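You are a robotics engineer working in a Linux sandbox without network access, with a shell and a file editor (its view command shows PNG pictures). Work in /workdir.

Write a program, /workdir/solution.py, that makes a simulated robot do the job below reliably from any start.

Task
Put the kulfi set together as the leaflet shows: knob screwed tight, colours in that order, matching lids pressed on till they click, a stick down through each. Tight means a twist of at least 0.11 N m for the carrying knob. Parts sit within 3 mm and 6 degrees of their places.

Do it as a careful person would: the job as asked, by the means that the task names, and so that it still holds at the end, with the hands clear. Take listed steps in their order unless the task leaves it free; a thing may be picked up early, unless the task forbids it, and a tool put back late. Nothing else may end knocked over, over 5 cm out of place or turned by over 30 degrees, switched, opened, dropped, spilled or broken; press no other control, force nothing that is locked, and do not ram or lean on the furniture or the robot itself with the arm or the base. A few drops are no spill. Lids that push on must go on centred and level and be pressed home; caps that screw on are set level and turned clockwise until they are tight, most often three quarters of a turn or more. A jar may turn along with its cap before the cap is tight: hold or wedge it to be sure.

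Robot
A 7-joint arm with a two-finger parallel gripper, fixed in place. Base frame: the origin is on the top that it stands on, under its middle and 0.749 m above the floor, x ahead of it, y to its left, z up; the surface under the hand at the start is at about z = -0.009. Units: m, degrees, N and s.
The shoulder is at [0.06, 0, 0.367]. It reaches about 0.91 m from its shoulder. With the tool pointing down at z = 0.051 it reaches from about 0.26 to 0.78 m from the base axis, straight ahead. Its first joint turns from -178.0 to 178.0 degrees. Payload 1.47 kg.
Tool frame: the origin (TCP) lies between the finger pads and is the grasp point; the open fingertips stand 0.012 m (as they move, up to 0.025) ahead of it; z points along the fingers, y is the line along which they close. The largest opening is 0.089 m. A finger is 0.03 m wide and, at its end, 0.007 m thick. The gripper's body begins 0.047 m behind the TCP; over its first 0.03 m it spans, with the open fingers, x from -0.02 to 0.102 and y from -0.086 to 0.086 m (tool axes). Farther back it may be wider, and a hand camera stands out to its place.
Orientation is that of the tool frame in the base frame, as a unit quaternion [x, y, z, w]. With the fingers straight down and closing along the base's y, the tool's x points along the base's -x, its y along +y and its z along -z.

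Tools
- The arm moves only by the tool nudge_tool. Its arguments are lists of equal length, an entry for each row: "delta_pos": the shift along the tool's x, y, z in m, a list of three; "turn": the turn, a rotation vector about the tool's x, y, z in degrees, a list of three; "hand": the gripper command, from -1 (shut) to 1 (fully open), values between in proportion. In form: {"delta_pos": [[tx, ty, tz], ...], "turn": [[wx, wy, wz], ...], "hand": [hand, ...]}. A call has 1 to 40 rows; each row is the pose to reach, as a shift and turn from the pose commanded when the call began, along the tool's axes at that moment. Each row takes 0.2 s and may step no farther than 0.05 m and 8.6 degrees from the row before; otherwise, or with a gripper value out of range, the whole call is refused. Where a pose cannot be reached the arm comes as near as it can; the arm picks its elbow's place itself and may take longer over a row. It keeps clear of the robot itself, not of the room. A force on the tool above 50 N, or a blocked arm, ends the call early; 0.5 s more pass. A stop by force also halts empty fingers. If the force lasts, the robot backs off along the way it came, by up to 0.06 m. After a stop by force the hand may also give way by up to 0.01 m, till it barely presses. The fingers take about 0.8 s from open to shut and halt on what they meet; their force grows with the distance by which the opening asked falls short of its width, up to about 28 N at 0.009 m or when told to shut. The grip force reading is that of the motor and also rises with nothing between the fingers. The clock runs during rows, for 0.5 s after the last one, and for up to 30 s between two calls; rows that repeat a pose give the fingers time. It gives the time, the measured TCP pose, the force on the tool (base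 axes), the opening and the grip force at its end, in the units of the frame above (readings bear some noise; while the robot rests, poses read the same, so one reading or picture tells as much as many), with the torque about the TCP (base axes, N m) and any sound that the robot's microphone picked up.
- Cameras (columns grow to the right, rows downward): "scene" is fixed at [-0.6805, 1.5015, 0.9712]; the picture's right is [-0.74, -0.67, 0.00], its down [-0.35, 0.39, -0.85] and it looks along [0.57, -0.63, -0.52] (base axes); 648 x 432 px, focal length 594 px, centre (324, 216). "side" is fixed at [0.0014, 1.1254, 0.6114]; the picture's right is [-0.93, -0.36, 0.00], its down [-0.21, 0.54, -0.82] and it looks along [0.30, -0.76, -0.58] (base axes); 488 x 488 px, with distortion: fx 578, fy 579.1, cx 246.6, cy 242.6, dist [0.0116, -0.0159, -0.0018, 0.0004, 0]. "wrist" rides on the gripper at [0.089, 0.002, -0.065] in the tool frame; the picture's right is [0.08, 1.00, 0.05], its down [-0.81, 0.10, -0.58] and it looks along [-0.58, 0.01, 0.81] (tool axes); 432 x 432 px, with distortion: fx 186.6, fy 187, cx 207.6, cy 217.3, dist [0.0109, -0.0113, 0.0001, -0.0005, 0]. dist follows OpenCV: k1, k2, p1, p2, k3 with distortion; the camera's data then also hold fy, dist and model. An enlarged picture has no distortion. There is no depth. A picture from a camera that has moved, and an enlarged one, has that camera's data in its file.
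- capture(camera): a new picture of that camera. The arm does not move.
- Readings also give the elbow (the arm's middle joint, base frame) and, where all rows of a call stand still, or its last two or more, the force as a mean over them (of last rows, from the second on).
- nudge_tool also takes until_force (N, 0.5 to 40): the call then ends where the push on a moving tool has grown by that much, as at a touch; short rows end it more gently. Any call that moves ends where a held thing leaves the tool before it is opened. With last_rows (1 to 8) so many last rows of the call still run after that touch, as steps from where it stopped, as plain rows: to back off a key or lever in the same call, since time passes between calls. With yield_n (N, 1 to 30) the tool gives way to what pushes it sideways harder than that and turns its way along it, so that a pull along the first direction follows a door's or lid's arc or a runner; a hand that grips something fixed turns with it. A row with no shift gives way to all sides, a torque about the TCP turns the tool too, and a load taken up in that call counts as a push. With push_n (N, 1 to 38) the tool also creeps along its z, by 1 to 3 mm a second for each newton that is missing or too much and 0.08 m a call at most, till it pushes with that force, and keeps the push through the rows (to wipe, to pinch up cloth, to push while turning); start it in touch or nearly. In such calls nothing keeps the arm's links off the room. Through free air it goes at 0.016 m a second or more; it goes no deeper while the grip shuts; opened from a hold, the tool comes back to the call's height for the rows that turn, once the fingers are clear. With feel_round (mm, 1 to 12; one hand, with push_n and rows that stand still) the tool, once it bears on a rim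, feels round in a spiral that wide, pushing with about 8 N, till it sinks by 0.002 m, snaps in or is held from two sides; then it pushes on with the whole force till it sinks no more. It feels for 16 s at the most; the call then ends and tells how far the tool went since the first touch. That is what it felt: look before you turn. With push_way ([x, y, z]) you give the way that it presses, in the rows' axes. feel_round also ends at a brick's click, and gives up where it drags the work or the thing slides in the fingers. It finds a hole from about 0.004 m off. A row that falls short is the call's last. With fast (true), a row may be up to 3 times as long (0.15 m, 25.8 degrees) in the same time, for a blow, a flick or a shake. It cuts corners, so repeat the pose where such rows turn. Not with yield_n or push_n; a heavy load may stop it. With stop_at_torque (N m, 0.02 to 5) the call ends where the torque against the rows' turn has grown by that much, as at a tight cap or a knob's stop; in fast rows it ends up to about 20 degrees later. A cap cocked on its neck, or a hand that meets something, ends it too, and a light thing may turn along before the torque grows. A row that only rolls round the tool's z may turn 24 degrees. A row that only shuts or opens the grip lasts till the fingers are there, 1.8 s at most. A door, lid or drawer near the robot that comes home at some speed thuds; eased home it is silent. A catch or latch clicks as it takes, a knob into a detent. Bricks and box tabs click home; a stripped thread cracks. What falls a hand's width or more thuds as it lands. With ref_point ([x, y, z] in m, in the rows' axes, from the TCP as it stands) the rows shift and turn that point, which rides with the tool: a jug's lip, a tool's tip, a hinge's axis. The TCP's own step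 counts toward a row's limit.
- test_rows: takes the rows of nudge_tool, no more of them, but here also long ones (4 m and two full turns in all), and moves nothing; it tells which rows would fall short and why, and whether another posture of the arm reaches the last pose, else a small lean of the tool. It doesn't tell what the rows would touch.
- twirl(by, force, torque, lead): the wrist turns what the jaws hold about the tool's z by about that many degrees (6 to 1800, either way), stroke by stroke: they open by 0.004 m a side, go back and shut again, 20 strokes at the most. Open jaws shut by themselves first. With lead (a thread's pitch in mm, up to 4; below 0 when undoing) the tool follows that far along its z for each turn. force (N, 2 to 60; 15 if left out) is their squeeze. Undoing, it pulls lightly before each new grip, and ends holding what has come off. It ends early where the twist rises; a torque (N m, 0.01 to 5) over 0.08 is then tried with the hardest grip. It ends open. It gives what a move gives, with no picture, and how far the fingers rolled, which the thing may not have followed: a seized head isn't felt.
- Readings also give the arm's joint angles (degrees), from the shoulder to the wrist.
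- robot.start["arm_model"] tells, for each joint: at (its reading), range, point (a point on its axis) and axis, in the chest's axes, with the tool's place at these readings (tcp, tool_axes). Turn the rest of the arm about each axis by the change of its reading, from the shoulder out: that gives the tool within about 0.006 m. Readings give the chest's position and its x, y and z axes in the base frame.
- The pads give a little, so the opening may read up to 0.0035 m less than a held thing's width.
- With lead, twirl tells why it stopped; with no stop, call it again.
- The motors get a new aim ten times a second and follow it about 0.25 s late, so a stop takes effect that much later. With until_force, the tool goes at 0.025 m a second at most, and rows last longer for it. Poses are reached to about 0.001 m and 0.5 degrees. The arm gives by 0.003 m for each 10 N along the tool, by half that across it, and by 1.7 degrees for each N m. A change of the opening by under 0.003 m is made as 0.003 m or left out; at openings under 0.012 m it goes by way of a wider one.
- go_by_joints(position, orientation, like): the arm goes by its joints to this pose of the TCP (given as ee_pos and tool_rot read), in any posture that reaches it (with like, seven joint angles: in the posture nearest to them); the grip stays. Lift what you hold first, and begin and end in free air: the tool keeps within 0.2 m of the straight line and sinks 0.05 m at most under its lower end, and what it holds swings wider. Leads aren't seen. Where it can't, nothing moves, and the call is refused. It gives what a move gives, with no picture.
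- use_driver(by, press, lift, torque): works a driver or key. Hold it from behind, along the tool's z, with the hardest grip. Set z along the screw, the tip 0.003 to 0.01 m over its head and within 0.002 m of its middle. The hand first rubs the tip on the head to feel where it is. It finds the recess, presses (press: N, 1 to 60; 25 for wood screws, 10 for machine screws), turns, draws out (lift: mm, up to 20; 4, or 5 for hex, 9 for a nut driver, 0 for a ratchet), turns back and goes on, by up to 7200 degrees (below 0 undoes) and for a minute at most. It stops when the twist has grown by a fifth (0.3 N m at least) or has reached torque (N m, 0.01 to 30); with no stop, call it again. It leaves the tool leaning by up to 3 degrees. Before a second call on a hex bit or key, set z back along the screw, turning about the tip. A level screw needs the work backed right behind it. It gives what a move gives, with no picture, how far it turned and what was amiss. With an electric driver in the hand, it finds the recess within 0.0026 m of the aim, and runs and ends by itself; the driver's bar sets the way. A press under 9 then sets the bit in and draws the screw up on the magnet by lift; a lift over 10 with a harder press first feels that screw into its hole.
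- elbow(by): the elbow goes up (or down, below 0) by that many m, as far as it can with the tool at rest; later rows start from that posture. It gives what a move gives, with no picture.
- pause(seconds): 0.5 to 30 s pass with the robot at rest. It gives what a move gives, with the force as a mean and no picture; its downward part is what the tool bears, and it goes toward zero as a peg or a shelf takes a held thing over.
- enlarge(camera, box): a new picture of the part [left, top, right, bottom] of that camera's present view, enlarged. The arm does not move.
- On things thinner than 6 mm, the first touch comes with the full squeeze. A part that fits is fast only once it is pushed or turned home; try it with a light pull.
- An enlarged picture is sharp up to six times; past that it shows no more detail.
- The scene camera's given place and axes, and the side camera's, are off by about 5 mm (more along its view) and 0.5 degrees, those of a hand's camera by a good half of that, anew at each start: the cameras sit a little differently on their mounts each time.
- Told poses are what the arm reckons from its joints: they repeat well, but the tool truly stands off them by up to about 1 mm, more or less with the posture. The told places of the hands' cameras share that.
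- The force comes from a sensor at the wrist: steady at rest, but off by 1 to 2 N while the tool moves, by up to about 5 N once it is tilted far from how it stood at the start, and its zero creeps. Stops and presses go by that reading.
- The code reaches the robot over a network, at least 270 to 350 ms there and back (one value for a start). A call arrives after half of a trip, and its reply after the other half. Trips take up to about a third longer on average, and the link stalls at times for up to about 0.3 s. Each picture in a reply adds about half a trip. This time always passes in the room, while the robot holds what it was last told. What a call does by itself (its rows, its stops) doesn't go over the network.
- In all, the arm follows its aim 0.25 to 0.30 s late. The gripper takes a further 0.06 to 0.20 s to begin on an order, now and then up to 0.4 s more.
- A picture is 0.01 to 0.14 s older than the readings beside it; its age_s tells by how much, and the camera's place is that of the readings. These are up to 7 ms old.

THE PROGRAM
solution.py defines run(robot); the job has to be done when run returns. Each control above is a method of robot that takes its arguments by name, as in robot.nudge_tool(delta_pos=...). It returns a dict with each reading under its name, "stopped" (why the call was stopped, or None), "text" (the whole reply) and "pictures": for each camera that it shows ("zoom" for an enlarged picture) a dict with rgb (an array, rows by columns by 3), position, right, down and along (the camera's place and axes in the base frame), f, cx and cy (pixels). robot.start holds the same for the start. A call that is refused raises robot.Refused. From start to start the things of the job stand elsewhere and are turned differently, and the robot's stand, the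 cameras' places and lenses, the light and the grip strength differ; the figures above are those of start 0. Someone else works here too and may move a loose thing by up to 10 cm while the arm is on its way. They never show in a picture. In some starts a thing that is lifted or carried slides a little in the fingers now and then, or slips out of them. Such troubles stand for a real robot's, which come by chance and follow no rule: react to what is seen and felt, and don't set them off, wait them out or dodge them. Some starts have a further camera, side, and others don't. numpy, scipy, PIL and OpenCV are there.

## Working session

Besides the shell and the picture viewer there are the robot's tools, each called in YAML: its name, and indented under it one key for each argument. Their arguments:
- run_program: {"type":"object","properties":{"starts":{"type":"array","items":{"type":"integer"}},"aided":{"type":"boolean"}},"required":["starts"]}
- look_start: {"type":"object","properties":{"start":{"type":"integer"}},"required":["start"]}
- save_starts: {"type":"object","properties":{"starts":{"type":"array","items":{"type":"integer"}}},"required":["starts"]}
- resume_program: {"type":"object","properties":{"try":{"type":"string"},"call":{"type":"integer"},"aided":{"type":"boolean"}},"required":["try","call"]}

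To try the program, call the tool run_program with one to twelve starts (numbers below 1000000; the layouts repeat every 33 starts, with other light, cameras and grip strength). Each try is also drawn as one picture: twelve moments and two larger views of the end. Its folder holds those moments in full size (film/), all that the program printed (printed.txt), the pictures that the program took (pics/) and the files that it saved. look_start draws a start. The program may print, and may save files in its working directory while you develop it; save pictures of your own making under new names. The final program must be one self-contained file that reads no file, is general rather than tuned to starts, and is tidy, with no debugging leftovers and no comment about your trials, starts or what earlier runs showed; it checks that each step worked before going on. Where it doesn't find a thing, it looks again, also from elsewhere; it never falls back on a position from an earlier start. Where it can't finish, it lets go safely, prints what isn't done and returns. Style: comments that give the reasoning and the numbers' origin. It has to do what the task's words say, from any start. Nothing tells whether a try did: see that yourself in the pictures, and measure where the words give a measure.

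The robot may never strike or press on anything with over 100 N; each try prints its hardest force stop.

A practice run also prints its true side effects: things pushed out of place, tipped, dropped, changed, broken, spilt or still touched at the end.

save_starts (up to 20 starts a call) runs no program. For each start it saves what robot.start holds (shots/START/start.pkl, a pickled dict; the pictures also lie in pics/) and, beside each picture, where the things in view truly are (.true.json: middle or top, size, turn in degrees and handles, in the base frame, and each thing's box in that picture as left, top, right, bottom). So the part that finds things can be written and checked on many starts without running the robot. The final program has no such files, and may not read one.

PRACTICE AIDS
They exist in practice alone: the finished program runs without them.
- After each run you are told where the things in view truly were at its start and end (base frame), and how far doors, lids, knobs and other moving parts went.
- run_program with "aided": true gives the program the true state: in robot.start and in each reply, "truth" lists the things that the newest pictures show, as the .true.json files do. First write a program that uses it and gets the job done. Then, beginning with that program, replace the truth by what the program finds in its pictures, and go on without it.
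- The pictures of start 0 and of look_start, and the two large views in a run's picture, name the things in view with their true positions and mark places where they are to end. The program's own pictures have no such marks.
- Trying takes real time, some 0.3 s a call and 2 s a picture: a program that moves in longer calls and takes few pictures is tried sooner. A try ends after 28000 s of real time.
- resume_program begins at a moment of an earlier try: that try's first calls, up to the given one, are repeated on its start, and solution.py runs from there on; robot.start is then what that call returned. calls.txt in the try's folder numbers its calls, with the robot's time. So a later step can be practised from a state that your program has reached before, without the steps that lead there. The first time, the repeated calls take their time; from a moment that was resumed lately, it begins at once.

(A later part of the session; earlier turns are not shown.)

```bash
cd /workdir && cat src/e_*.py src/f_*.py
```

```text
# ------------------------------------------------------------------------- fitting to pictures

def agreement(view, pixels, normals):
    """Near 1 where the picture has an edge with this normal, near 0 where it has none."""
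    return dot(sample(view.edges, pixels), toward(2 * heading(normals))[..., :2])


def match(thing, views):
    """The share of the thing's outline that the pictures bear out."""
    def trace(shape, view):
        points, tangents = replace(thing, shape=shape).outline(view)
        return view.trace(thing.point(points), tangents @ thing.rot.T)

    total, seen = 0, 0
    for view in views:
        pixels, normals = trace(thing.shape, view)
        total += agreement(view, pixels, normals).sum()
        total -= sum(agreement(view, *trace(blank, view)).clip(0).sum() for blank in thing.shape.blanks)
        seen += view.inside(pixels).sum()
    return total / max(seen, len(pixels))


def best_pose(thing, views, feet, rots, thinning=1):
    """The thing in that one of many poses which the pictures bear out best."""
    feet, rots = np.broadcast_arrays(feet[..., None, :], inverse(rots))
    total = 0
    for view in views:
        points, tangents = (part[::thinning] for part in thing.outline(view))
        places = feet[..., :1, :] + thing.scale * MM * points @ rots
        total += agreement(view, *view.trace(places, tangents @ rots)).sum(axis=-1)
    best = np.unravel_index(total.argmax(), total.shape)
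    return replace(thing, foot=feet[best][0], rot=rots[best].T)


def nearest_edges(view, pixels, normals, reach):
    """How far along each normal the likeliest edge within `reach` pixels lies, and if there is one."""
    pixels, normals = pixels[:, None], normals[:, None]
    steps = np.arange(-reach - 1.5, reach + 1.6, 0.5)
    profile = sample(view.smooth, pixels + steps[:, None] * normals)
    slope = norm(profile[:, 3:] - profile[:, :-3])
    before, here, after = slope[:, :-2], slope[:, 1:-1], slope[:, 2:]
    vertex = (before - after) / np.minimum(before - 2 * here + after, -1e-6)
    steps = steps[1:-4] + 0.75 + 0.25 * np.clip(vertex, -1, 1)
    along = agreement(view, pixels + steps[..., None] * normals, normals)
    appeal = ((here > before) & (here >= after) & (along > 0.15)) * along * here ** 0.5 * np.exp(-(steps / reach) ** 2)
    return steps[np.arange(len(steps)), appeal.argmax(axis=1)], (appeal * view.inside(pixels)).any(axis=1)


def fit(guess, views, shift, turn=0, scale=0, mount=0, axes=np.eye(3), pivot=None, reach=10 * MM, start=0):
    """The thing's pose that lays its outline on the pictures' edges.

    `shift`, `turn` (both along `axes`) and `scale` tell how far off the guess may be, and `mount`
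    the same for the camera's mount, which is then corrected in the views; 0 holds a value fixed.
    Edges are sought within `reach` of the outline at first, then ever more narrowly.
    """
    spread = np.concatenate([np.broadcast_to(s, n) for s, n in ((shift, 3), (turn, 3), (scale, 1), (mount, 6))])
    pivot = guess.foot if pivot is None else pivot
    free = np.eye(13)[spread > 0]

    def posed(change):
        x = change * spread
        if np.any(mount):
            for view in views:
                view.correct(x[7:])
        thing = guess.moved(axes @ x[:3], Rotation.from_rotvec(axes @ x[3:6], degrees=True).as_matrix(), pivot)
        return replace(thing, scale=guess.scale * (1 + x[6]))

    change = np.zeros(13) + start
    for narrowing in 0.8 ** np.arange(14):
        system, wanted = [np.eye(len(free))], [-free @ change]
        for view in views:
            thing = posed(change)
            points, tangents = thing.outline(view)
            pixels, normals = view.trace(thing.point(points), tangents @ thing.rot.T)
            width = max(narrowing * reach * view.pixels_per_m(pivot), 2)
            offsets, found = nearest_edges(view, pixels, normals, width)
            # An edge's error is taken as half the search's width; those far off count ever less.
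            weight = found / np.hypot(width / 2, 0.7 * offsets)
            moves = [dot(view.project(posed(change + 0.01 * way).point(points)) - pixels, normals) for way in free]
            system.append(100 * np.transpose(moves) * weight[:, None])
            wanted.append(offsets * weight)
        change = change + np.linalg.lstsq(np.concatenate(system), np.concatenate(wanted), rcond=None)[0] @ free
    thing = posed(change)
    return replace(thing, match=match(thing, views))


def fit_widely(guess, views, tries, **spreads):
    """The best of several fits from scattered starts: a single one may settle on wrong edges."""
    starts = np.random.default_rng(0).normal(size=(tries, 13)) * np.linspace(0, 2, tries)[:, None]
    return max((fit(guess, views, start=start, **spreads) for start in starts), key=lambda thing: thing.match)


# ----------------------------------------------------------------------- searching the pictures

PLAN_STEP = 1.5 * MM        # about a pixel of the sweep's pictures


class Plan:
    """The views' edges laid onto a level square round `middle`.  What lies at that height has its
    true shape there and the same place in all views; the rest is blurred."""

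    def __init__(self, views, middle, half):
        ticks = np.arange(-half, half, PLAN_STEP)
        self.points = middle + np.stack(np.meshgrid(ticks, ticks, [0]), axis=-1)[:, :, 0]
        total, weights = np.zeros((len(ticks), len(ticks), 2)), 0.02
        for view in views:
            if view.inside(view.project(self.points[::8, ::8])).any():
                pixels = view.project(self.points)
                blur = 0.4 * PLAN_STEP * view.focal / (view.eye[2] - middle[2])
                # Steep views count most: they are the sharpest, and the least is hidden from them.
                weight = view.inside(pixels)[..., None] * unit(view.eye - self.points)[..., 2:] ** 4
                total += weight * edge_field(sample(cv2.GaussianBlur(view.rgb, (0, 0), blur), pixels))
                weights += weight
        self.edges = (total / weights).astype(np.float32)

    def score(self, points, tangents):
        """How well the edges bear out this curve when it is centred on each of the plan's points."""
        cells = np.round(points[:, 1::-1] / PLAN_STEP).astype(int)
        half = abs(cells).max()
        kernel = np.zeros((2 * half + 1, 2 * half + 1, 2), np.float32)
        np.add.at(kernel, tuple((cells + half).T), -toward(2 * heading(tangents))[:, :2] / len(cells))
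        return sum(cv2.filter2D(self.edges[..., k], -1, kernel[..., k], borderType=cv2.BORDER_CONSTANT) for k in (0, 1))

    def find(self, curves, least=0.2):
        """Where any of the curves shows, the clearest first: the place and the curve's index."""
        best, which = np.float32(0), 0
        for k, curve in enumerate(curves):
            score = self.score(*curve)
            best, which = np.maximum(best, score), np.where(score > best, k, which)
        top = (best >= cv2.dilate(best, np.ones((21, 21)))) & (best > least)
        order = np.argsort(-best[top])
        return list(zip(self.points[top][order], which[top][order]))


def circle(radius):
    spokes = toward(np.arange(360))
    return radius * spokes, np.cross(UP, spokes)


def spot(shape, views, ground, half, scales):
    """Guesses at upright things of this shape that stand round the point `ground`, the best first."""
    centre, radius, _ = shape.rims[0]
    plan = Plan(views, ground + np.mean(scales) * MM * centre, half)
    found = plan.find([circle(scale * MM * radius) for scale in scales])
    return [Thing(shape, place - scales[k] * MM * centre, scales[k]) for place, k in found]


def spot_fallen(shape, views, ground, half, scale):
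    """Guesses at fallen parts of this shape that lie round the point `ground`, the best first."""
    tilt = HANDLING[shape].fallen
    part = Thing(shape, np.zeros(3), scale, about("y", tilt))
    part = part.moved(-part.middle)
    eye = part.local(0.5 * UP)
    points, tangents = shape.outline(eye)
    for blank in shape.blanks:      # laid crosswise, they count against an edge that runs on
        beyond = blank.outline(eye)[0]
        points, tangents = np.concatenate([points, beyond]), np.concatenate([tangents, 0 * beyond + (0, 1, 0)])
    points, tangents = part.point(points), tangents @ part.rot.T
    # From one heading to the next, its ends move by a plan step or two.
    count = int(np.sin(np.radians(tilt)) * np.pi * norm(points).max() / PLAN_STEP) | 1
    turns = about("z", np.linspace(0, 360, count, endpoint=False))
    plan = Plan(views, ground - part.rim_points()[:, 2].min() * UP, half)
    found = plan.find([(points @ turn.T, tangents @ turn.T) for turn in turns])
    return [part.moved(place, turns[k]) for place, k in found]


def clearest(views, point, count=3):
    """The views that show `point` best: well inside the picture, and from steeply above."""
    def merit(view):
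        inside = view.inside(view.project(point + 0.03 * toward(np.arange(0, 360, 45)))).mean()
        return inside * unit(view.eye - point)[2]

    return sorted(views, key=merit, reverse=True)[:count]


# --------------------------------------------------------------------------------------- colours

HUES = {"yellow": 44, "green": 93, "pink": -22}


def tint(thing, spots, radius, views):
    """The mean colour round these spots of a thing."""
    points = thing.point(np.reshape(spots, (-1, 1, 3)) + radius * toward(np.arange(0, 360, 30)))
    found = [sample(view.smooth, view.project(points))[view.inside(view.project(points))] for view in views]
    return np.concatenate(found + [np.ones((1, 3))]).mean(axis=0)


def colour_name(rgb):
    """Which of the set's colours this is, with white paper as (1, 1, 1); "" for none of them."""
    chroma = rgb @ toward(np.array([0, 120, 240])) / rgb.max()
    if norm(chroma) < 0.25 and rgb.max() < 0.7:
        return "black"
    name = min(HUES, key=lambda name: abs(wrap(HUES[name] - heading(chroma))))
    return name if norm(chroma) > 0.15 and abs(wrap(HUES[name] - heading(chroma))) < 35 else ""
# ---------------------------------------------------------------------------------------- scene

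# The outline of a thing in plain view is borne out to 0.6 or more, a wrong guess to 0.45 at most.
PLAIN = 0.6
SEEN = 0.52
GLIMPSED = 0.33         # for things that are partly hidden, and sought only where they should be
MOUNT_SPREAD = np.array([0.003] * 3 + [0.3] * 3)        # as stated for the hand's camera
TRAY_FLOOR = 0.004
SHELVES = (66, 106, 112, 122)       # heights (mm) of rings, moulds, lids and spouts on the stand


def find_stand(views, ground, half, scales):
    """The empty stand, wherever it is round the point `ground`."""
    for guess in spot(STAND, views, ground, half, scales)[:3]:
        near = clearest(views, guess.foot)
        guess = best_pose(guess, near, guess.foot, about("z", np.arange(0, 60, 2)))
        stand = fit_widely(guess, near, 4, shift=4 * MM, turn=(0, 0, 3), scale=0.02)
        if stand.match > SEEN - 0.1:        # the camera is not calibrated yet
            return stand
    raise Setback("the stand is not in sight")


def calibrate(stand, views):
    """The stand's pose and size, and the camera's mount error, from views taken all round it."""
    # A shifted camera shifts the stand by as much in each view.  That gives a start for the fit.
    feet = []
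    for view in views:
        alone = find_stand([view], stand.foot, 0.12, stand.scale * np.array([0.97, 0.985, 1, 1.015, 1.03]))
        feet.append(view.eye + (alone.foot - view.eye) * stand.scale / alone.scale)
    system = np.block([[np.eye(3), -view.axes] for view in views] + [[np.zeros((3, 3)), 0.2 * np.eye(3)]])
    foot, shift = np.linalg.lstsq(system, np.ravel(feet + [np.zeros(3)]), rcond=None)[0].reshape(2, 3)
    start = np.concatenate([np.zeros(7), shift / MOUNT_SPREAD[:3], np.zeros(3)])
    stand = fit(replace(stand, foot=foot), views, 5 * MM, (0, 0, 3), 0.03, MOUNT_SPREAD, reach=6 * MM, start=start)
    if min(match(stand, [view]) for view in views) < SEEN:
        raise Setback("the views of the stand disagree")
    return stand, views[0].mount_error


def find_leaflet(views, stand):
    """The leaflet faces the stand.  Its rows give its heading and distance, its columns the rest."""
    views = sorted(views, key=lambda view: norm(view.eye - stand.foot))[:12]
    away = heading(stand.foot - SHOULDER) + np.arange(-110, 110, 1.5)
    rows = Thing(Shape("rows", lines=[((-100, y, 0), (100, y, 0)) for y in LEAFLET_ROWS]), stand.foot)
    rows = best_pose(rows, views, stand.foot + np.arange(0.06, 0.32, 0.003)[:, None, None] * toward(away),
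                     about("z", away - 90) @ LEAFLET_SLOPE, thinning=6)
    leaflet = best_pose(replace(rows, shape=LEAFLET), views,
                        rows.foot + np.arange(-0.2, 0.2, 0.002)[:, None] * rows.rot[:, 0], rows.rot)
    leaflet = fit(leaflet, views, 3 * MM, 1, reach=4 * MM)
    if leaflet.match < SEEN:
        raise Setback("the leaflet is not in sight")
    return leaflet


class Scene:
    """What is known of the things on the table."""

    def __init__(self, stand, views):
        self.scale, self.table = stand.scale, stand.foot[2]
        self.leaflet = find_leaflet(views, stand)
        self.white = tint(self.leaflet, BLANK_PAPER, 5, views)
        self.step_colours = [self.colour(self.leaflet, spots, 3, views) for spots in STEP_MOULDS]
        ring_colours = [self.colour(self.leaflet, disc, 6, views) for disc in FROM_ABOVE]
        if sorted(self.step_colours) != sorted(HUES) or sorted(ring_colours) != sorted(2 * self.step_colours):
            raise Setback("the leaflet's colours could not be read")

        # The rings are alike; they are counted from the reader's right, as in the view from above.
        right = heading(self.leaflet.rot[:, 0])
        stand = replace(stand, rot=about("z", right + wrap(heading(stand.rot[:, 0]) - right, 60)), colour="black")
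        rings = [Thing(RING, stand.point(ring), self.scale, colour=colour) for ring, colour in zip(RINGS, ring_colours)]
        self.stacks = [[base] for base in [stand] + rings]
        self.block = None
        self.loose = []

    @property
    def stand(self):
        return self.stacks[0][0]

    @property
    def things(self):
        return sum(self.stacks, self.loose)

    def colour(self, thing, spots, radius, views):
        return colour_name(tint(thing, spots, radius, views) / self.white)

    def ground(self, point):
        return level(point) + (self.table + TRAY_FLOOR) * UP

    def take_stock(self, views, held=None):
        """Find all loose parts anew: those that stand on the table, then any that are left."""
        self.loose, self.block = [], None
        self.find_sticks(views, self.stand.foot, 0.6)
        for shape in (LID, KNOB, MOULD):
            self.admit(self.standing(shape, views, self.stand.foot, 0.65), self.missing(shape, held))
        for shape in HANDLING:
            if self.missing(shape, held):
                self.admit(self.strays(shape, views), self.missing(shape, held))

    def missing(self, shape, held):
        """The colours of those parts of this shape whose places are not known."""
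        wanted = Counter({KNOB: ["black"], STICK: 6 * [""]}.get(shape, 2 * list(HUES)))
        return wanted - Counter(thing.colour for thing in self.things + [held] if thing and thing.shape is shape)

    def admit(self, parts, wanted):
        """Add the clearest of these parts to those known, as many of each colour as are wanted."""
        for part in sorted(parts, key=lambda part: -part.match):
            known = any(norm(other.middle - part.middle) < 0.02 for other in self.things if other.shape is part.shape)
            if wanted[part.colour] > 0 and not known:
                wanted[part.colour] -= 1
                self.home_of(part).append(part)

    def home_of(self, part):
        """The stack in which a part sits as it should, or else the loose parts.  A lid that has
        dropped onto its mould is still loose."""
        for stack in self.stacks:
            if NEXT_PART.get(stack[-1].shape) is part.shape is not LID:
                seat = seat_on(stack, part.shape)
                if part.colour == seat.colour and norm(part.middle - seat.middle) < 3 * MM and part.tilt < 6:
                    return stack
        return self.loose

    def coloured(self, part, views):
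        """The part with the colour that the views show, or with "?" for a colour that it can't have."""
        if part.shape is STICK:
            bamboo = self.colour(part, np.outer(np.arange(max(part.sunk, 0) + 5, 146, 5), UP), 0, views) == "yellow"
            return replace(part, colour="" if bamboo or part.sunk > 0 else "?")
        centre, radius, _ = part.shape.rims[0]
        return replace(part, colour=self.colour(part, centre, 0.75 * radius, views) or "?")

    def standing(self, shape, views, middle, half):
        """The parts of this shape that plainly stand on the table round `middle`."""
        for guess in spot(shape, views, self.ground(middle), half, [self.scale])[:20]:
            near = clearest(views, guess.head)
            part = fit(guess, near, 3 * MM, reach=4 * MM)
            on_table = abs(part.foot[2] - self.table) < 0.012 and robot_room(part.foot) > -0.02
            if part.match > PLAIN and on_table and norm(self.stand.local(part.foot)) > 90:
                yield self.coloured(part, near)

    def strays(self, shape, views):
        """The parts of this shape that have dropped into a seat, or lie on the table or the stand."""
        seats = [seat_on(stack, shape) for stack in self.stacks if NEXT_PART.get(stack[-1].shape) is shape]
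        guesses = spot_fallen(shape, views, self.ground(self.stand.foot), 0.6, self.scale)[:15]
        if shape is not STICK:      # it may stand askew on a tray's rim
            guesses += spot(shape, views, self.ground(self.stand.foot), 0.6, [self.scale])[:8]
        for height in SHELVES:
            guesses += spot_fallen(shape, views, self.stand.point(height * UP), 0.2, self.scale)[:3]
        for guess in seats + guesses:
            near = clearest(views, guess.middle, 4)
            if guess in seats:
                part = fit(guess, near, MM, 1, pivot=guess.middle, reach=3 * MM)
            else:
                part = fit_widely(guess, near, 3, shift=3 * MM, turn=6, pivot=guess.middle, reach=4 * MM)
            lowest = part.rim_points()[:, 2].min() - self.table
            if part.match > SEEN - 0.05 and lowest > -0.008 and min(robot_room(part.middle) + 0.02, self.room(part.middle)) > 0:
                yield self.coloured(part, near)

    def find_sticks(self, views, middle, half):
        """Find the block round `middle`, and the sticks that stand in it."""
        self.loose = [part for part in self.loose if part.sunk != HOLE_DEPTH]
        turns = about("z", np.arange(0, 180, 3))
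        points, tangents = BLOCK.outline(500 * UP)
        top = self.scale * MM * HOLES[0, 2] * UP
        curves = [(self.scale * MM * points @ turn.T, tangents @ turn.T) for turn in turns]
        blocks = [fit(Thing(BLOCK, place - top, self.scale, turns[k]), clearest(views, place), 3 * MM, (0, 0, 2),
                      reach=4 * MM) for place, k in Plan(views, self.ground(middle) + top, half).find(curves)[:4]]
        block = max(blocks, key=lambda thing: thing.match, default=None)
        if block is None or block.match < SEEN:
            return
        self.block = block
        # The holes let the sticks lean by up to 4 degrees.
        leans = about("x", np.arange(-4, 4.1, 0.3))[:, None] @ about("y", np.arange(-4, 4.1, 0.3))
        leans = leans[angle_between(leans[..., 2], UP) < 4]
        for waist in block.point(HOLES - HOLE_DEPTH / 3 * UP):
            near = clearest(views, waist + 0.07 * UP)
            feet = waist - self.scale * MM * HOLE_DEPTH * 2 / 3 * leans[..., 2]
            stick = best_pose(Thing(STICK, feet[0], self.scale, sunk=HOLE_DEPTH), near, feet, leans)
            stick = fit(stick, near, (0.7 * MM, 0.7 * MM, 0.3 * MM), 1, pivot=waist, reach=1.5 * MM)
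            if stick.match > GLIMPSED:
                self.loose.append(stick)

    def follow_stand(self, views, half):
        """Find the stand again, with all that is on it: somebody may have moved it by `half`."""
        stand, mark = self.stand, self.stacks[0][-1]
        tops = [[part for part in stack if part.shape is not STICK][-1] for stack in self.stacks]
        rims = [(stand.local(top.point(centre)), radius, part)
                for top in tops for centre, radius, part in top.shape.rims[:3] if centre[2] > top.sunk]
        whole = replace(stand, shape=Shape("set", rims))
        found = []
        for guess in [mark] + spot(mark.shape, views, mark.foot, half + 0.1, [self.scale])[:5]:
            near = clearest(views, guess.head, 5)
            foot = stand.foot + level(guess.foot - mark.foot)
            guess = best_pose(replace(whole, foot=foot), near, foot, about("z", np.arange(-30, 30)) @ stand.rot)
            found.append(fit(guess, near, (3 * MM, 3 * MM, 0), (0, 0, 2), reach=4 * MM))
        whole = max(found, key=lambda thing: thing.match)
        if whole.match < GLIMPSED:
            raise Unseen("the stand is not in sight")
        for stack in self.stacks:
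            stack[:] = [part.moved(whole.foot - stand.foot, whole.rot @ stand.rot.T, stand.foot) for part in stack]

    def obstacles(self, but):
        """Points on the edges of whatever else stands on the table."""
        return np.concatenate([thing.rim_points() for thing in self.things + [self.block] if thing not in (None, but)])

    def room(self, points):
        """How far points are from the leaflet, and from the wall, 0.17 m or more behind its foot."""
        x, _, front = np.moveaxis(MM * self.leaflet.local(points), -1, 0)
        leaflet = np.max([front, abs(x) - 0.21, points[..., 2] - self.leaflet.point((0, 305, 0))[2]], axis=0)
        wall = 0.17 - (points - self.leaflet.foot) @ unit(level(self.leaflet.rot[:, 1]))
        return np.minimum(leaflet, wall)
```

```bash
cd /workdir && cat src/g_*.py src/h_*.py; cat dev/debug_tail.py dev/mk.sh dev/ed.py dev/ld.py dev/rv.py
```

```text
# ------------------------------------------------------------------------------------- planning

CRUISE = 0.21           # the hand and its load travel above this; the sticks reach 0.175 m
FINGER_ROOM = 0.010     # the fingers open this much wider than the part
YAWS = np.arange(-180.0, 180, 10)
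LEANS = np.arange(-30.0, 21, 5)     # with more, the fingers hide the seat from the camera


def hand_boxes(gap):
    """Boxes (box, axis, low or high) in the tool frame that hold the hand, from pictures of it."""
    g = gap / MM / 2
    # From and to, in mm: x, y, and the height over the fingertips.
    finger = [(-15, 15, g, g + 7.5, 0, 42), (-8, 8, g, g + 15, 11, 42), (-15, 15, g, g + 28, 42, 52),
              (-15, 15, g, g + 39, 52, 63), (-15, 15, g, g + 50, 63, 90)]
    body = [(-28, 28, -54, 54, 66, 100), (-39, 39, -54, 54, 100, 230), (-62, -36, -20, 20, 100, 150)]
    camera = [(70, 112, -14, 14, 76, 115), (35, 80, -14, 14, 105, 160)]
    boxes = MM * np.concatenate([finger, np.multiply(finger, (1, 1, -1, -1, 1, 1)), body, camera]).reshape(-1, 3, 2)
    boxes[:, 2] = finger_reach(gap) - boxes[:, 2]
    return np.sort(boxes)


def hand_corners(gap):
    return np.array([corner for box in hand_boxes(gap) for corner in itertools.product(*box)])


def placed(points, pos, rot):
    """Points of the tool frame in the base frame, for one pose or many."""
    return pos[..., None, :] + points @ inverse(rot)


def hand_room(pos, rot, gap, points):
    """How far the hand stays from these points, up to 0.02 m."""
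    boxes = hand_boxes(gap).astype(np.float32)
    points = points[norm(points - pos.reshape(-1, 3).mean(axis=0) - 0.15 * UP) < 0.23]
    local = ((points - pos[..., None, :]) @ rot).astype(np.float32)
    room = np.full(local.shape[:-2], 0.02)
    for low, high in inverse(boxes):
        x, y, z = np.moveaxis(np.maximum(low - local, local - high), -1, 0)
        room = np.minimum(room, np.maximum(np.maximum(x, y), z).min(axis=-1, initial=1))
    return room


def grip_pose(part, yaw, lean):
    """The TCP and tool axes at which the pads hold `part`, for one yaw and lean or many."""
    handling = HANDLING[part.shape]
    rot = swing(UP, part.axis) @ tool_axes(yaw, lean)
    tips = part.point(handling.tips * UP)
    if part.shape is LID:
        # The lower corners of leaning pads have to stay off the lid's top.  The short spout is taken
        # so near to those corners that the pads still cover it to 2.5 mm above them.
        slope = (rot[..., 0] @ part.axis)[..., None]
        inset = 0.0025 / np.maximum(abs(slope), 0.0025 / 0.015)
        tips = tips + inset * abs(slope) * part.axis + np.sign(slope) * (0.015 - inset) * rot[..., 0]
    return tips - finger_reach(part.scale * MM * handling.width) * rot[..., 2], rot


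def open_gap(part):
    return part.scale * MM * HANDLING[part.shape].width + FINGER_ROOM


@dataclass
class Route:
    """The hand's way down to a part or a seat."""
    grip: np.ndarray        # the TCP at the bottom,
    hover: np.ndarray       # where it looks from,
    gate: np.ndarray        # and at cruising height
    rot: np.ndarray
    joints: np.ndarray      # at the gate
    yaw: float
    lean: float


class Routes:
    """The routes to one place, by yaw, lean and family of postures, and what each costs."""

    def __init__(self, planner, part, leans, setting):
        handling = HANDLING[part.shape]
        self.leans = np.array(leans)
        grip, self.rot = grip_pose(part, YAWS[:, None], self.leans)
        if setting:     # from 65 mm over its mouth, the part leaves the seat in sight
            hover = grip + MM * (handling.entry + 65) * UP
        else:           # low parts are lifted along the fingers, which leads away from the plate
            hover = grip + MM * handling.lift * (-self.rot[..., 2] if part.shape in (KNOB, LID) else UP)
        # At cruising height the arm reaches less far out.
        out = level(hover - SHOULDER)
        gate = hover + (np.clip(norm(out), 0, 0.66) - norm(out))[..., None] * unit(out)
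        gate[..., 2] = np.maximum(CRUISE + norm(grip - part.foot), hover[..., 2])
        self.places = np.array([grip, hover, gate])

        strains, joints = easiest(self.places, self.rot)
        self.joints = joints[2]
        room = np.min([planner.room(grip + share * (hover - grip), self.rot, part) for share in (0, 0.4)], axis=0)
        self.cost = strains.max(axis=0) + effort(joints[:-1], joints[1:]).sum(axis=0) + 0.6 * abs(WRIST_SIDE)
        self.cost += (4 * np.maximum(1 - room / 0.012, 0) ** 2 + UNFIT * (room < 0))[..., None]
        for route in planner.failed:
            alike = (norm(grip - route.grip) < 0.02) & (angle_between(self.rot[..., 0], route.rot[:, 0]) < 25)
            self.cost[alike, family(route.joints)] += 3

    def route(self, yaw, lean, kin):
        return Route(*self.places[:, yaw, lean], self.rot[yaw, lean], self.joints[yaw, lean, kin],
                     YAWS[yaw], self.leans[lean])


class Planner:
    """Chooses how the hand comes at the parts."""

    def __init__(self, scene, arm):
        self.scene, self.arm = scene, arm
        self.failed = []        # routes that did not work; others are preferred to them

    def room(self, pos, rot, part):
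        """How far the hand stays from everything but `part`, when it is opened for that part."""
        gap = open_gap(part)
        things = hand_room(pos, rot, gap, np.concatenate([self.scene.obstacles([part]), ROBOT_EDGES]))
        corners = placed(hand_corners(gap), pos, rot)
        return np.minimum(things, self.scene.room(corners).min(axis=-1) - 0.01)

    def route(self, part, leans, setting=False, seat=None, roll=None):
        """The easiest route to `part`, or for `setting` it down there.

        A part keeps its lean in the fingers, so with a `seat` the lean has to suit that too.  With
        `roll`, the last joint is to stand near that angle.
        """
        routes = Routes(self, part, leans, setting)
        cost = routes.cost + effort(self.arm.joints, routes.joints) + abs(routes.leans[:, None]) / 10
        if seat is not None:
            onward = Routes(self, seat, leans, True).cost.min(axis=0)
            cost += (onward[:, None] + 1.2 * abs(WRIST_SIDE[:, None] - WRIST_SIDE)).min(axis=-1)
        if roll is not None:
            cost += np.nan_to_num((routes.joints[..., 6] - roll) / 20) ** 2
        if cost.min() >= UNFIT:
            raise Setback(f"the hand finds no way to the {part.shape.name}")
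        return routes.route(*np.unravel_index(cost.argmin(), cost.shape))
# ------------------------------------------------------------------------------------------ job

class Unseen(Setback):
    """Something is not where it was last seen."""


class Job:
    """The leaflet's steps, one after the other."""

    def __init__(self, robot):
        self.arm = Arm(robot)
        self.camera = Camera(robot, self.arm)
        self.scene = self.planner = None
        self.route = None       # the way that the hand last came down, while it is down
        self.held = None        # the part in the fingers, in the tool frame

    # ---- getting about

    def room(self, points):
        """How far points are within the space that is free for travelling."""
        if self.scene is None:      # the leaflet and the wall begin beyond this radius
            around = 0.47 - norm(level(points - SHOULDER))
        else:
            around = self.scene.room(points) - 0.03
        return np.min([around, robot_room(points) - 0.01, points[..., 2] - (CRUISE - 0.02)], axis=0)

    def travel(self, joints):
        self.rise()
        load = [self.held.rim_points()[::6]] if self.held else []
        self.arm.travel(joints, np.concatenate([hand_corners(self.arm.gap)] + load), self.room)

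    def approach(self, route):
        """Travel to a route's gate and come down to hover."""
        try:
            self.travel(route.joints)
            if not self.arm.reaches([route.hover, route.grip - 0.005 * UP], route.rot):
                raise Setback("the way down is out of reach")
            self.route = route
            self.arm.move(route.hover, step=0.02, still=2)
        except Setback:
            self.planner.failed.append(route)
            raise

    def hover(self):
        """Go back up to the height from which the hand looks."""
        arm, way = self.arm, self.route.hover - self.route.grip
        if arm.aim[2] < self.route.hover[2] - MM:
            arm.move(arm.aim + way * (self.route.hover[2] - arm.aim[2]) / way[2], step=0.012, still=2)

    def rise(self):
        """Go back up to cruising height by the way that the hand came."""
        if self.route:
            self.hover()
            route, self.route = self.route, None
            self.arm.move(route.gate, route.rot, step=0.025)

    # ---- looking

    def go_to_look(self, pos, rot):
        """Go to the first of these poses that suits the arm; tells whether that worked."""
        cost, joints = easiest(pos, rot)
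        cost += effort(self.arm.joints, joints) + 3 * abs(WRIST_SIDE) + np.arange(len(pos))[:, None]
        try:
            if cost.min() < UNFIT:
                self.travel(joints[np.unravel_index(cost.argmin(), cost.shape)])
                self.arm.rest()
        except Slipped:
            raise
        except Setback:
            return False
        return cost.min() < UNFIT

    def sweep(self, bearings):
        """Pictures of the table from high up, a near and a far one at each of these bearings."""
        self.rise()
        views = []
        if abs(heading(self.arm.pos - SHOULDER) - bearings[0]) > abs(heading(self.arm.pos - SHOULDER) - bearings[-1]):
            bearings = bearings[::-1]
        for bearing in bearings:
            # Held sideways, the camera sees from the robot's foot out to the arm's reach.
            rot = about("z", bearing) @ about("y", -10) @ tool_axes(90, 18)
            eyes = level(SHOULDER) + 0.37 * toward(bearing) + np.outer([0.53, 0.49], UP)
            if self.go_to_look(eyes - rot @ self.camera.place, rot):
                for outward in (-9, 31):
                    views.append(self.camera.zoom(eyes[0] - about("z", bearing) @ about("y", -outward) @ UP, 0.45))
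        return views

    def circle_stand(self, stand):
        """Pictures of the stand from all round, at two leans and several distances."""
        middle, views = stand.point(45 * UP), []
        for yaw, lean, distance in ((-130, 18, 0.36), (-75, 0, 0.26), (0, 0, 0.3), (75, 0, 0.26), (130, 18, 0.36)):
            rot = tool_axes(heading(middle - SHOULDER) + yaw, lean)
            places = [self.camera.standpoint(middle, rot, distance + more) for more in (0, 0.05, 0.1, 0.15)]
            if self.go_to_look(np.array(places), rot):
                views.append(self.camera.zoom(middle, 0.11))
        if len(views) < 4:
            raise Setback("the stand could not be viewed from all round")
        return views

    def study(self):
        """Find the stand, calibrate the camera on it, read the leaflet and find the parts."""
        self.arm.move(level(self.arm.pos) + 0.42 * UP)      # well above the leaflet
        for offset in (0, 8, -8, 4):
            try:
                views = self.sweep(SWEEP + offset)
                stand = find_stand(views, np.array([0.2, 0, 0]), 0.6, np.arange(0.88, 1.13, 0.015))
                stand, mount_error = calibrate(stand, self.circle_stand(stand))
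                for view in views:
                    view.correct(mount_error)
                self.scene = Scene(stand, views)
            except Setback as setback:
                trouble = setback
            else:
                self.camera.mount_error = mount_error
                self.planner = Planner(self.scene, self.arm)
                return
        raise trouble

    def look_round(self, attempt):
        """Find the stand and the loose parts again, from other places at each attempt."""
        bearings = SWEEP + wrap(9 * attempt, 23)
        views = self.sweep(bearings[abs(bearings - heading(self.scene.stand.foot - SHOULDER)) < 100])
        self.scene.follow_stand(views)
        self.scene.take_stock(views)

    def measure(self, thing):
        """A thing on the stand as a close picture shows it, with its plainest rim in the right place."""
        view = self.camera.zoom(thing.head, thing.scale * MM * thing.shape.rims[0][1] + 0.02)
        seen = fit_widely(thing, [view], 4, shift=(1.5 * MM, 1.5 * MM, MM), turn=1, pivot=thing.head, reach=4 * MM)
        if seen.match < GLIMPSED or norm(level(seen.head - thing.head)) > 5 * MM:
            raise Unseen(f"the {thing.shape.name} is not at its place on the stand")
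        return seen

    def recheck(self, part):
        """A loose part as it shows from the hovering hand, which also notices new neighbours."""
        scene = self.scene
        if part.sunk > 0:
            scene.find_sticks([self.camera.zoom(scene.block.point(80 * UP), 0.1)], scene.block.foot, 0.15)
            for seen in scene.loose:
                if norm(seen.foot - part.foot) < 8 * MM:
                    return seen
        else:
            view = self.camera.zoom(part.head, 0.08)
            seen = fit_widely(part, [view], 4, shift=3 * MM, reach=6 * MM)
            scene.loose.remove(part)
            if seen.match > SEEN and norm(level(seen.foot - part.foot)) < 8 * MM:
                scene.loose.append(seen)
                scene.notice(part.shape, [view], part.foot, 0.13)
                return seen
        raise Unseen(f"the {part.shape.name} is no longer where it was")

    def measure_held(self):
        """See how the part sits in the fingers: it can slide and turn between the flat pads."""
        arm, part = self.arm, self.carried()
        points = part.rim_points()
        view = self.camera.zoom(points.mean(axis=0), norm(points - points.mean(axis=0)).max() + 0.008)
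        seen = fit_widely(part, [view], 10, shift=(2 * MM, 0.5 * MM, 2 * MM), turn=(0.5, 3, 0.5), axes=arm.rot,
                          pivot=part.point(HANDLING[part.shape].tips * UP), reach=4 * MM)
        if seen.match > GLIMPSED:
            self.held = seen.moved(-arm.pos, arm.rot.T, arm.pos)

    def carried(self):
        """The held part in the base frame."""
        return self.held.moved(self.arm.pos, self.arm.rot)

    # ---- handling

    def grip(self, part):
        """Come down round a part from hovering, and close the fingers on it."""
        arm, route, handling = self.arm, self.route, HANDLING[part.shape]
        pos, rot = grip_pose(part, route.yaw, route.lean)
        if self.planner.room(pos, rot, part) < -MM:
            raise Setback(f"something now stands beside the {part.shape.name}")
        arm.move(pos + 0.05 * unit(route.hover - route.grip), rot, step=0.02)
        if arm.feel(pos, force=5, step=0.005):
            self.planner.failed.append(route)
            raise Setback(f"the fingers met something on the way to the {part.shape.name}")
        self.close(part)
        self.held = replace(part, sunk=-1).moved(-arm.pos, arm.rot.T, arm.pos)

    def close(self, part):
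        arm, handling = self.arm, HANDLING[part.shape]
        width = part.scale * MM * handling.width
        arm.set_gap(max(width - MM * handling.squeeze, 0))
        if abs(arm.opening - width) > 3 * MM:
            arm.set_gap(open_gap(part))
            raise Setback(f"the fingers missed the {part.shape.name}")
        arm.held_width = arm.opening

    def let_go(self):
        part, self.held = self.held, None
        self.arm.set_gap(open_gap(part))

    def fetch(self, seat):
        """Pick up a part that suits this seat; the nearest first, which frees the way to the rest."""
        parts = [part for part in self.scene.loose if (part.shape, part.colour) == (seat.shape, seat.colour)]
        trouble = Unseen(f"no {describe(seat)} is in sight")
        for part in sorted(parts, key=lambda part: norm(part.foot - SHOULDER)):
            try:
                route = self.planner.route(part, LEANS, seat=seat)
                break
            except Setback as setback:
                trouble = Unseen(setback)
        else:
            raise trouble
        self.rise()
        self.arm.set_gap(open_gap(part))
        self.approach(route)
        part = self.recheck(part)
        self.grip(part)
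        self.scene.loose.remove(part)

    def lower(self, seat, offset):
        """Set the held part down on its seat, upright; tells whether it went in all the way."""
        arm, handling, part = self.arm, HANDLING[seat.shape], self.carried()
        turn = swing(part.axis, UP)
        home = seat.foot + offset + turn @ (arm.pos - part.foot)
        mouth = home + seat.scale * MM * handling.entry * UP
        arm.move(mouth + 0.015 * UP, turn @ arm.rot, step=0.015)
        # Friction leaves the arm a little off its aim, and alike all the way down.
        arm.move(mouth + 0.005 * UP, step=0.004)
        lag = level(arm.aim - arm.pos)
        if handling.entry > 20:
            if arm.feel(mouth + lag - 0.008 * UP) or arm.feel(home + lag + 0.008 * UP, force=5, step=0.005):
                return False
        arm.feel(home + lag - 0.004 * UP, step=0.001)
        return self.carried().foot[2] < seat.foot[2] + 2.5 * MM

    def set_down(self, stack):
        """Carry the held part to the top of a stack and seat it there."""
        arm, shape = self.arm, self.held.shape
        lean = np.degrees(np.arctan2(self.held.axis[0], -self.held.axis[2]))
        self.approach(self.planner.route(seat_on(stack, shape), [lean], setting=True))
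        # Where a part stops high, it is looked at again, and then tried round about the aim.
        around = toward(np.array([0, 180, 60, 240, 120, 300]) + self.route.yaw)
        for offsets in ([0 * UP], [0 * UP, *around], [0 * UP, *(1.9 * around @ about("z", 30))]):
            self.hover()
            self.measure_held()
            seat = seat_on(stack[:-1] + [self.measure(stack[-1])], shape)
            self.free_force = arm.force
            for offset in offsets:
                if self.lower(seat, 1.2 * MM * HANDLING[shape].play * offset):
                    return seat
        self.planner.failed.append(self.route)
        raise Setback(f"the {shape.name} does not go into its seat")

    def press(self):
        """Press the held lid down till it snaps.  Push fits take up to 35 N."""
        arm = self.arm
        for _ in range(25):
            push = arm.force - self.free_force
            if "snap" in arm.heard or push[2] > 41:
                break
            # The arm yields sideways as it presses; following that force keeps the stand in place.
            arm.move(arm.aim - 1.5 * MM * UP + 0.15 * MM * level(push), still=2)
        arm.move(arm.aim + 0.3 * MM * push[2] * UP)
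        return "snap" in arm.heard

    def screw(self, knob):
        """Turn the knob down by half turns, then tighten it."""
        arm = self.arm
        self.approach(self.planner.route(knob, [0], roll=-90))
        self.grip(replace(knob, foot=knob.foot + level(self.measure(knob).head - knob.head)))
        start = arm.aim_rot
        for _ in range(24):     # the thread has six turns of 1 mm
            slack = arm.moment[2]
            if arm.roll(180, advance=0.5 * MM, stop_at_torque=0.08):
                for _ in range(8):
                    arm.roll(2, still=2)
                    if arm.moment[2] - slack > TIGHT:
                        return True
            arm.set_gap(open_gap(knob))
            arm.roll(-angle_between(start[:, 0], arm.aim_rot[:, 0]))
            self.close(knob)
        return False

    def fit_part(self, stack, shape):
        """Fetch a part, fit it on the stack, and see that it sits there."""
        if stack[-1].shape is not shape:
            if not self.held:
                self.fetch(seat_on(stack, shape))
            self.arm.heard = ""
            seat = self.set_down(stack)
            if shape is LID and not self.press():
                raise Setback("the lid did not snap")
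            self.let_go()
            stack.append(seat)
        if shape is KNOB:
            tight = self.screw(stack[-1])
            self.let_go()
            if not tight:
                raise Setback("the knob does not get tight")
            stack[-1] = stack[-1].moved(-self.scene.scale * MM * HANDLING[KNOB].entry * UP)
        self.hover()
        self.measure(stack[-1])

    def persist(self, stack, shape):
        lost = False
        for attempt in range(1, 7):
            try:
                if lost:
                    self.look_round(attempt)
                return self.fit_part(stack, shape)
            except Setback as setback:
                trouble, lost = setback, isinstance(setback, (Unseen, Slipped))
                print(f"{shape.name}: {setback}")
                if isinstance(setback, Slipped):
                    self.held = None
        raise trouble

    def steps(self):
        """The leaflet's steps as (stack, shape of the part that goes on it)."""
        centre, *rings = self.scene.stacks
        rings.sort(key=lambda stack: norm(stack[0].foot - SHOULDER))
        by_step = sorted(rings, key=lambda stack: self.scene.step_colours.index(stack[0].colour))
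        return ([(centre, KNOB)] + [(ring, MOULD) for ring in by_step]
                + [(ring, LID) for ring in rings[::-1]] + [(ring, STICK) for ring in rings])


SWEEP = np.arange(-130, 101, 23)
TIGHT = 0.2


def describe(part):
    return f"{part.colour} {part.shape.name}".strip()


def seat_on(stack, shape):
    """A part of this shape as it sits when it has just been set on the stack."""
    handling, carrier = HANDLING[shape], stack[-1]
    foot = carrier.point((handling.seat + handling.entry) * UP) - carrier.scale * MM * handling.entry * UP
    return Thing(shape, foot, carrier.scale, colour="" if shape is STICK else stack[0].colour,
                 sunk=handling.entry if shape in (MOULD, STICK) else -1)


def run(robot):
    job = Job(robot)
    job.study()
    for stack, shape in job.steps():
        job.persist(stack, shape)
    job.rise()


# ======== debug
import time as _time, pickle as _pickle, traceback as _tb, os as _os
np.set_printoptions(precision=1, suppress=True, linewidth=200)
_LOG = open('log.txt', 'w'); _REC = []; _S = {'n': 0, 't': 0, 't0': _time.time()}
def log(*a): print(f"[{_S['n']} {_S['t']:.0f}s]", *a, file=_LOG, flush=True)
class _Spy:
    def __init__(s, r): s.r = r; s.start = r.start; s.Refused = r.Refused
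    def __getattr__(s, k):
        def f(**kw):
            try: R = getattr(s.r, k)(**kw)
            except s.r.Refused as e: log('REFUSED', k, e, np.round(kw.get('like', 0))); raise
            _S['n'] += 1; _S['t'] = R.get('t', _S['t'])
            if R.get('heard'): log('heard', R['heard'], R['ee_pos'], R['finger_gap'])
            if R.get('stopped') and 'asked' not in R['stopped'] or 'out of reach' in R['text'] or 'fall short' in R['text']: log('TEXT', k, R['ee_pos'], R['finger_gap'], R['force'], R['text'].split('chest axes')[-1].split('\n', 1)[-1][:400].replace('\n', ' | '))
            return R
        return f
def _show(t): return f"{describe(t)} {t.foot*1000} tilt {angle_between(t.axis, UP):.1f} m {t.match:.2f}"
def _wrap(cls, name, after=None, before=None):
    g = getattr(cls, name)
    def f(s, *a, **k):
        if before: log(name + '>', before(s, *a, **k))
        r = g(s, *a, **k)
        if after: log(name, after(s, r, *a, **k))
        return r
    setattr(cls, name, f)
def _pic(v): return dict(rgb=v.rgb, f=v.focal, cx=v.centre[0]+.5, cy=v.centre[1]+.5, position=v.told_eye, right=v.told_axes[:,0], down=v.told_axes[:,1], along=v.told_axes[:,2], mount=v.mount_error)
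def _th(t): return dict(vars(t), shape=t.shape.name)
_fw = fit_widely
def fit_widely(guess, views, tries, **k):
    r = _fw(guess, views, tries, **k); who = _tb.extract_stack()[-2].name
    if who != 'find_stand':
        ax = k.get('axes', _S['job'].arm.rot)
        log(f'  #{len(_REC)}', who, _show(r), 'd(tool)', (r.head - guess.head) @ ax * 1000, 'turn', rotation_vector(r.rot @ guess.rot.T) @ ax)
        _REC.append(dict(who=who, guess=_th(guess), seen=_th(r), view=_pic(views[0]), k=k, pos=_S['job'].arm.pos, rot=_S['job'].arm.rot, gap=_S['job'].arm.opening))
    return r
_wrap(Job, 'study', lambda s, r: f"{_show(s.scene.stand)} s {s.scene.scale:.3f} mount {s.camera.mount_error*[1000,1000,1000,10,10,10]} {s.scene.step_colours}")
_wrap(Scene, 'take_stock', lambda s, r, v: _REC.append(dict(who='stock', views=[_pic(x) for x in v], stacks=[[_th(t) for t in k] for k in s.stacks], white=s.white, leaflet=_th(s.leaflet))) or f'#{len(_REC)-1}' + ''.join('\n      ' + _show(t) for t in s.loose))
_wrap(Scene, 'follow_stand', lambda s, r, v: _show(s.stand))
_wrap(Job, 'approach', lambda s, r, R: f"at {s.arm.joints.round()}", lambda s, R: f"grip {R.grip*1000} yaw {wrap(R.yaw-heading(R.grip-SHOULDER)):.0f} lean {R.lean:.0f} q {R.joints.round()}")
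_wrap(Job, 'recheck', lambda s, r, p: _show(r))
_wrap(Job, 'grip', lambda s, r, p: f"opening {s.arm.opening*1000:.1f} of {p.scale*HANDLING[p.shape].width:.1f} held {s.held.foot*1000} F {s.arm.force} q {s.arm.joints.round()}")
_wrap(Job, 'lower', lambda s, r, seat, o: f"{r} off {o*1000} foot-seat {(s.carried().foot-seat.foot)*1000} F {s.arm.force-s.free_force} q {s.arm.joints.round()}")
_wrap(Job, 'press', lambda s, r: f"{r} F {s.arm.force-s.free_force} max {_S.pop('F', 0)}", lambda s: _S.pop('F', 0) is None or '')
_wrap(Job, 'screw', lambda s, r, k: f"{r} M {s.arm.moment*100} F {s.arm.force} z {s.arm.pos*1000}")
_wrap(Job, 'persist', None, lambda s, k, sh: f"======== {k[0].colour} {sh.name} r {norm(level(k[0].foot-SHOULDER)):.3f} real {_time.time()-_S['t0']:.0f}")
_rd = Arm.read
def _read(s, R):
    _rd(s, R)
    if norm(s.force) > norm(_S.get('F', np.zeros(3))): _S['F'] = s.force
Arm.read = _read
_ji = Job.__init__
def _init(s, r): _S['job'] = s; _ji(s, r)
Job.__init__ = _init
_run = run; _print = print
def print(*a, **k):
    _print(*a, **k)
    if 'file' not in k: log('PRINT', *a)
def run(robot):
    try: _run(_Spy(robot))
    except Exception: log(_tb.format_exc()); _print(_tb.format_exc()[-200:])
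    finally: _pickle.dump(_REC, open('rec.pkl', 'wb')); log('end real', _time.time() - _S['t0'])
#!/bin/bash
cd /workdir
python3 - "$@" <<'P'
import glob,sys
s='\n\n'.join(open(f).read() for f in sorted(glob.glob('src/*.py')))
for f in sys.argv[1:]: s+=open(f'dev/{f}_tail.py').read()
compile(s,'solution.py','exec'); open('solution.py','w').write(s); print(len(s.splitlines()),'lines')
P
import glob
def ed(prefix, old, new):
    f = glob.glob(f'/workdir/src/{prefix}_*.py')[0] if len(prefix) == 1 else prefix
    s = open(f).read(); assert s.count(old) == 1, (f, s.count(old), old[:80]); open(f, 'w').write(s.replace(old, new))
import pickle,sys,numpy as np,cv2,time,glob
sys.path.insert(0,'/workdir/dev')
from mont import mont
np.set_printoptions(precision=4,suppress=True,linewidth=200)
def src(*names):
    return '\n\n'.join(open(f).read() for f in sorted(glob.glob('/workdir/src/*.py')) if not names or f.split('/')[-1][0] in names[0])
def data(k,run='019'): return pickle.load(open(f'/workdir/runs/{run}_start{k}/data.pkl','rb'))
KS=[33,36,40,45,48,52,53,61]
"""rv.py run ids... : overlays of recorded fits"""
from ld import *
exec(src())
SH={s.name:s for s in list(globals().values()) if isinstance(s,Shape)}
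def th(d): return Thing(**dict(d,shape=SH[d['shape']]))
def vw(p): return View(p,p['mount'])
def rec(run): return pickle.load(open(glob.glob(f'/workdir/runs/{run}/rec.pkl')[0],'rb'))
def draw(v,things,z=2,col=(255,0,0)):
    im=cv2.resize(v.rgb[...,::-1],None,fx=z,fy=z)
    for t in things:
        P,_=t.outline(v)
        for u in v.project(t.point(P)):
            if abs(u).max()<1e4: cv2.circle(im,tuple(np.round((u+.5)*z-.5).astype(int)),1,col,-1)
    return im
if __name__=='__main__':
    R=rec(sys.argv[1]); ims=[]
    for k in sys.argv[2:]:
        r=R[int(k)]; ims.append(draw(vw(r['view']),[th(r['seen'])]))
    mont(ims,w=min(len(ims),3),size=600)
```

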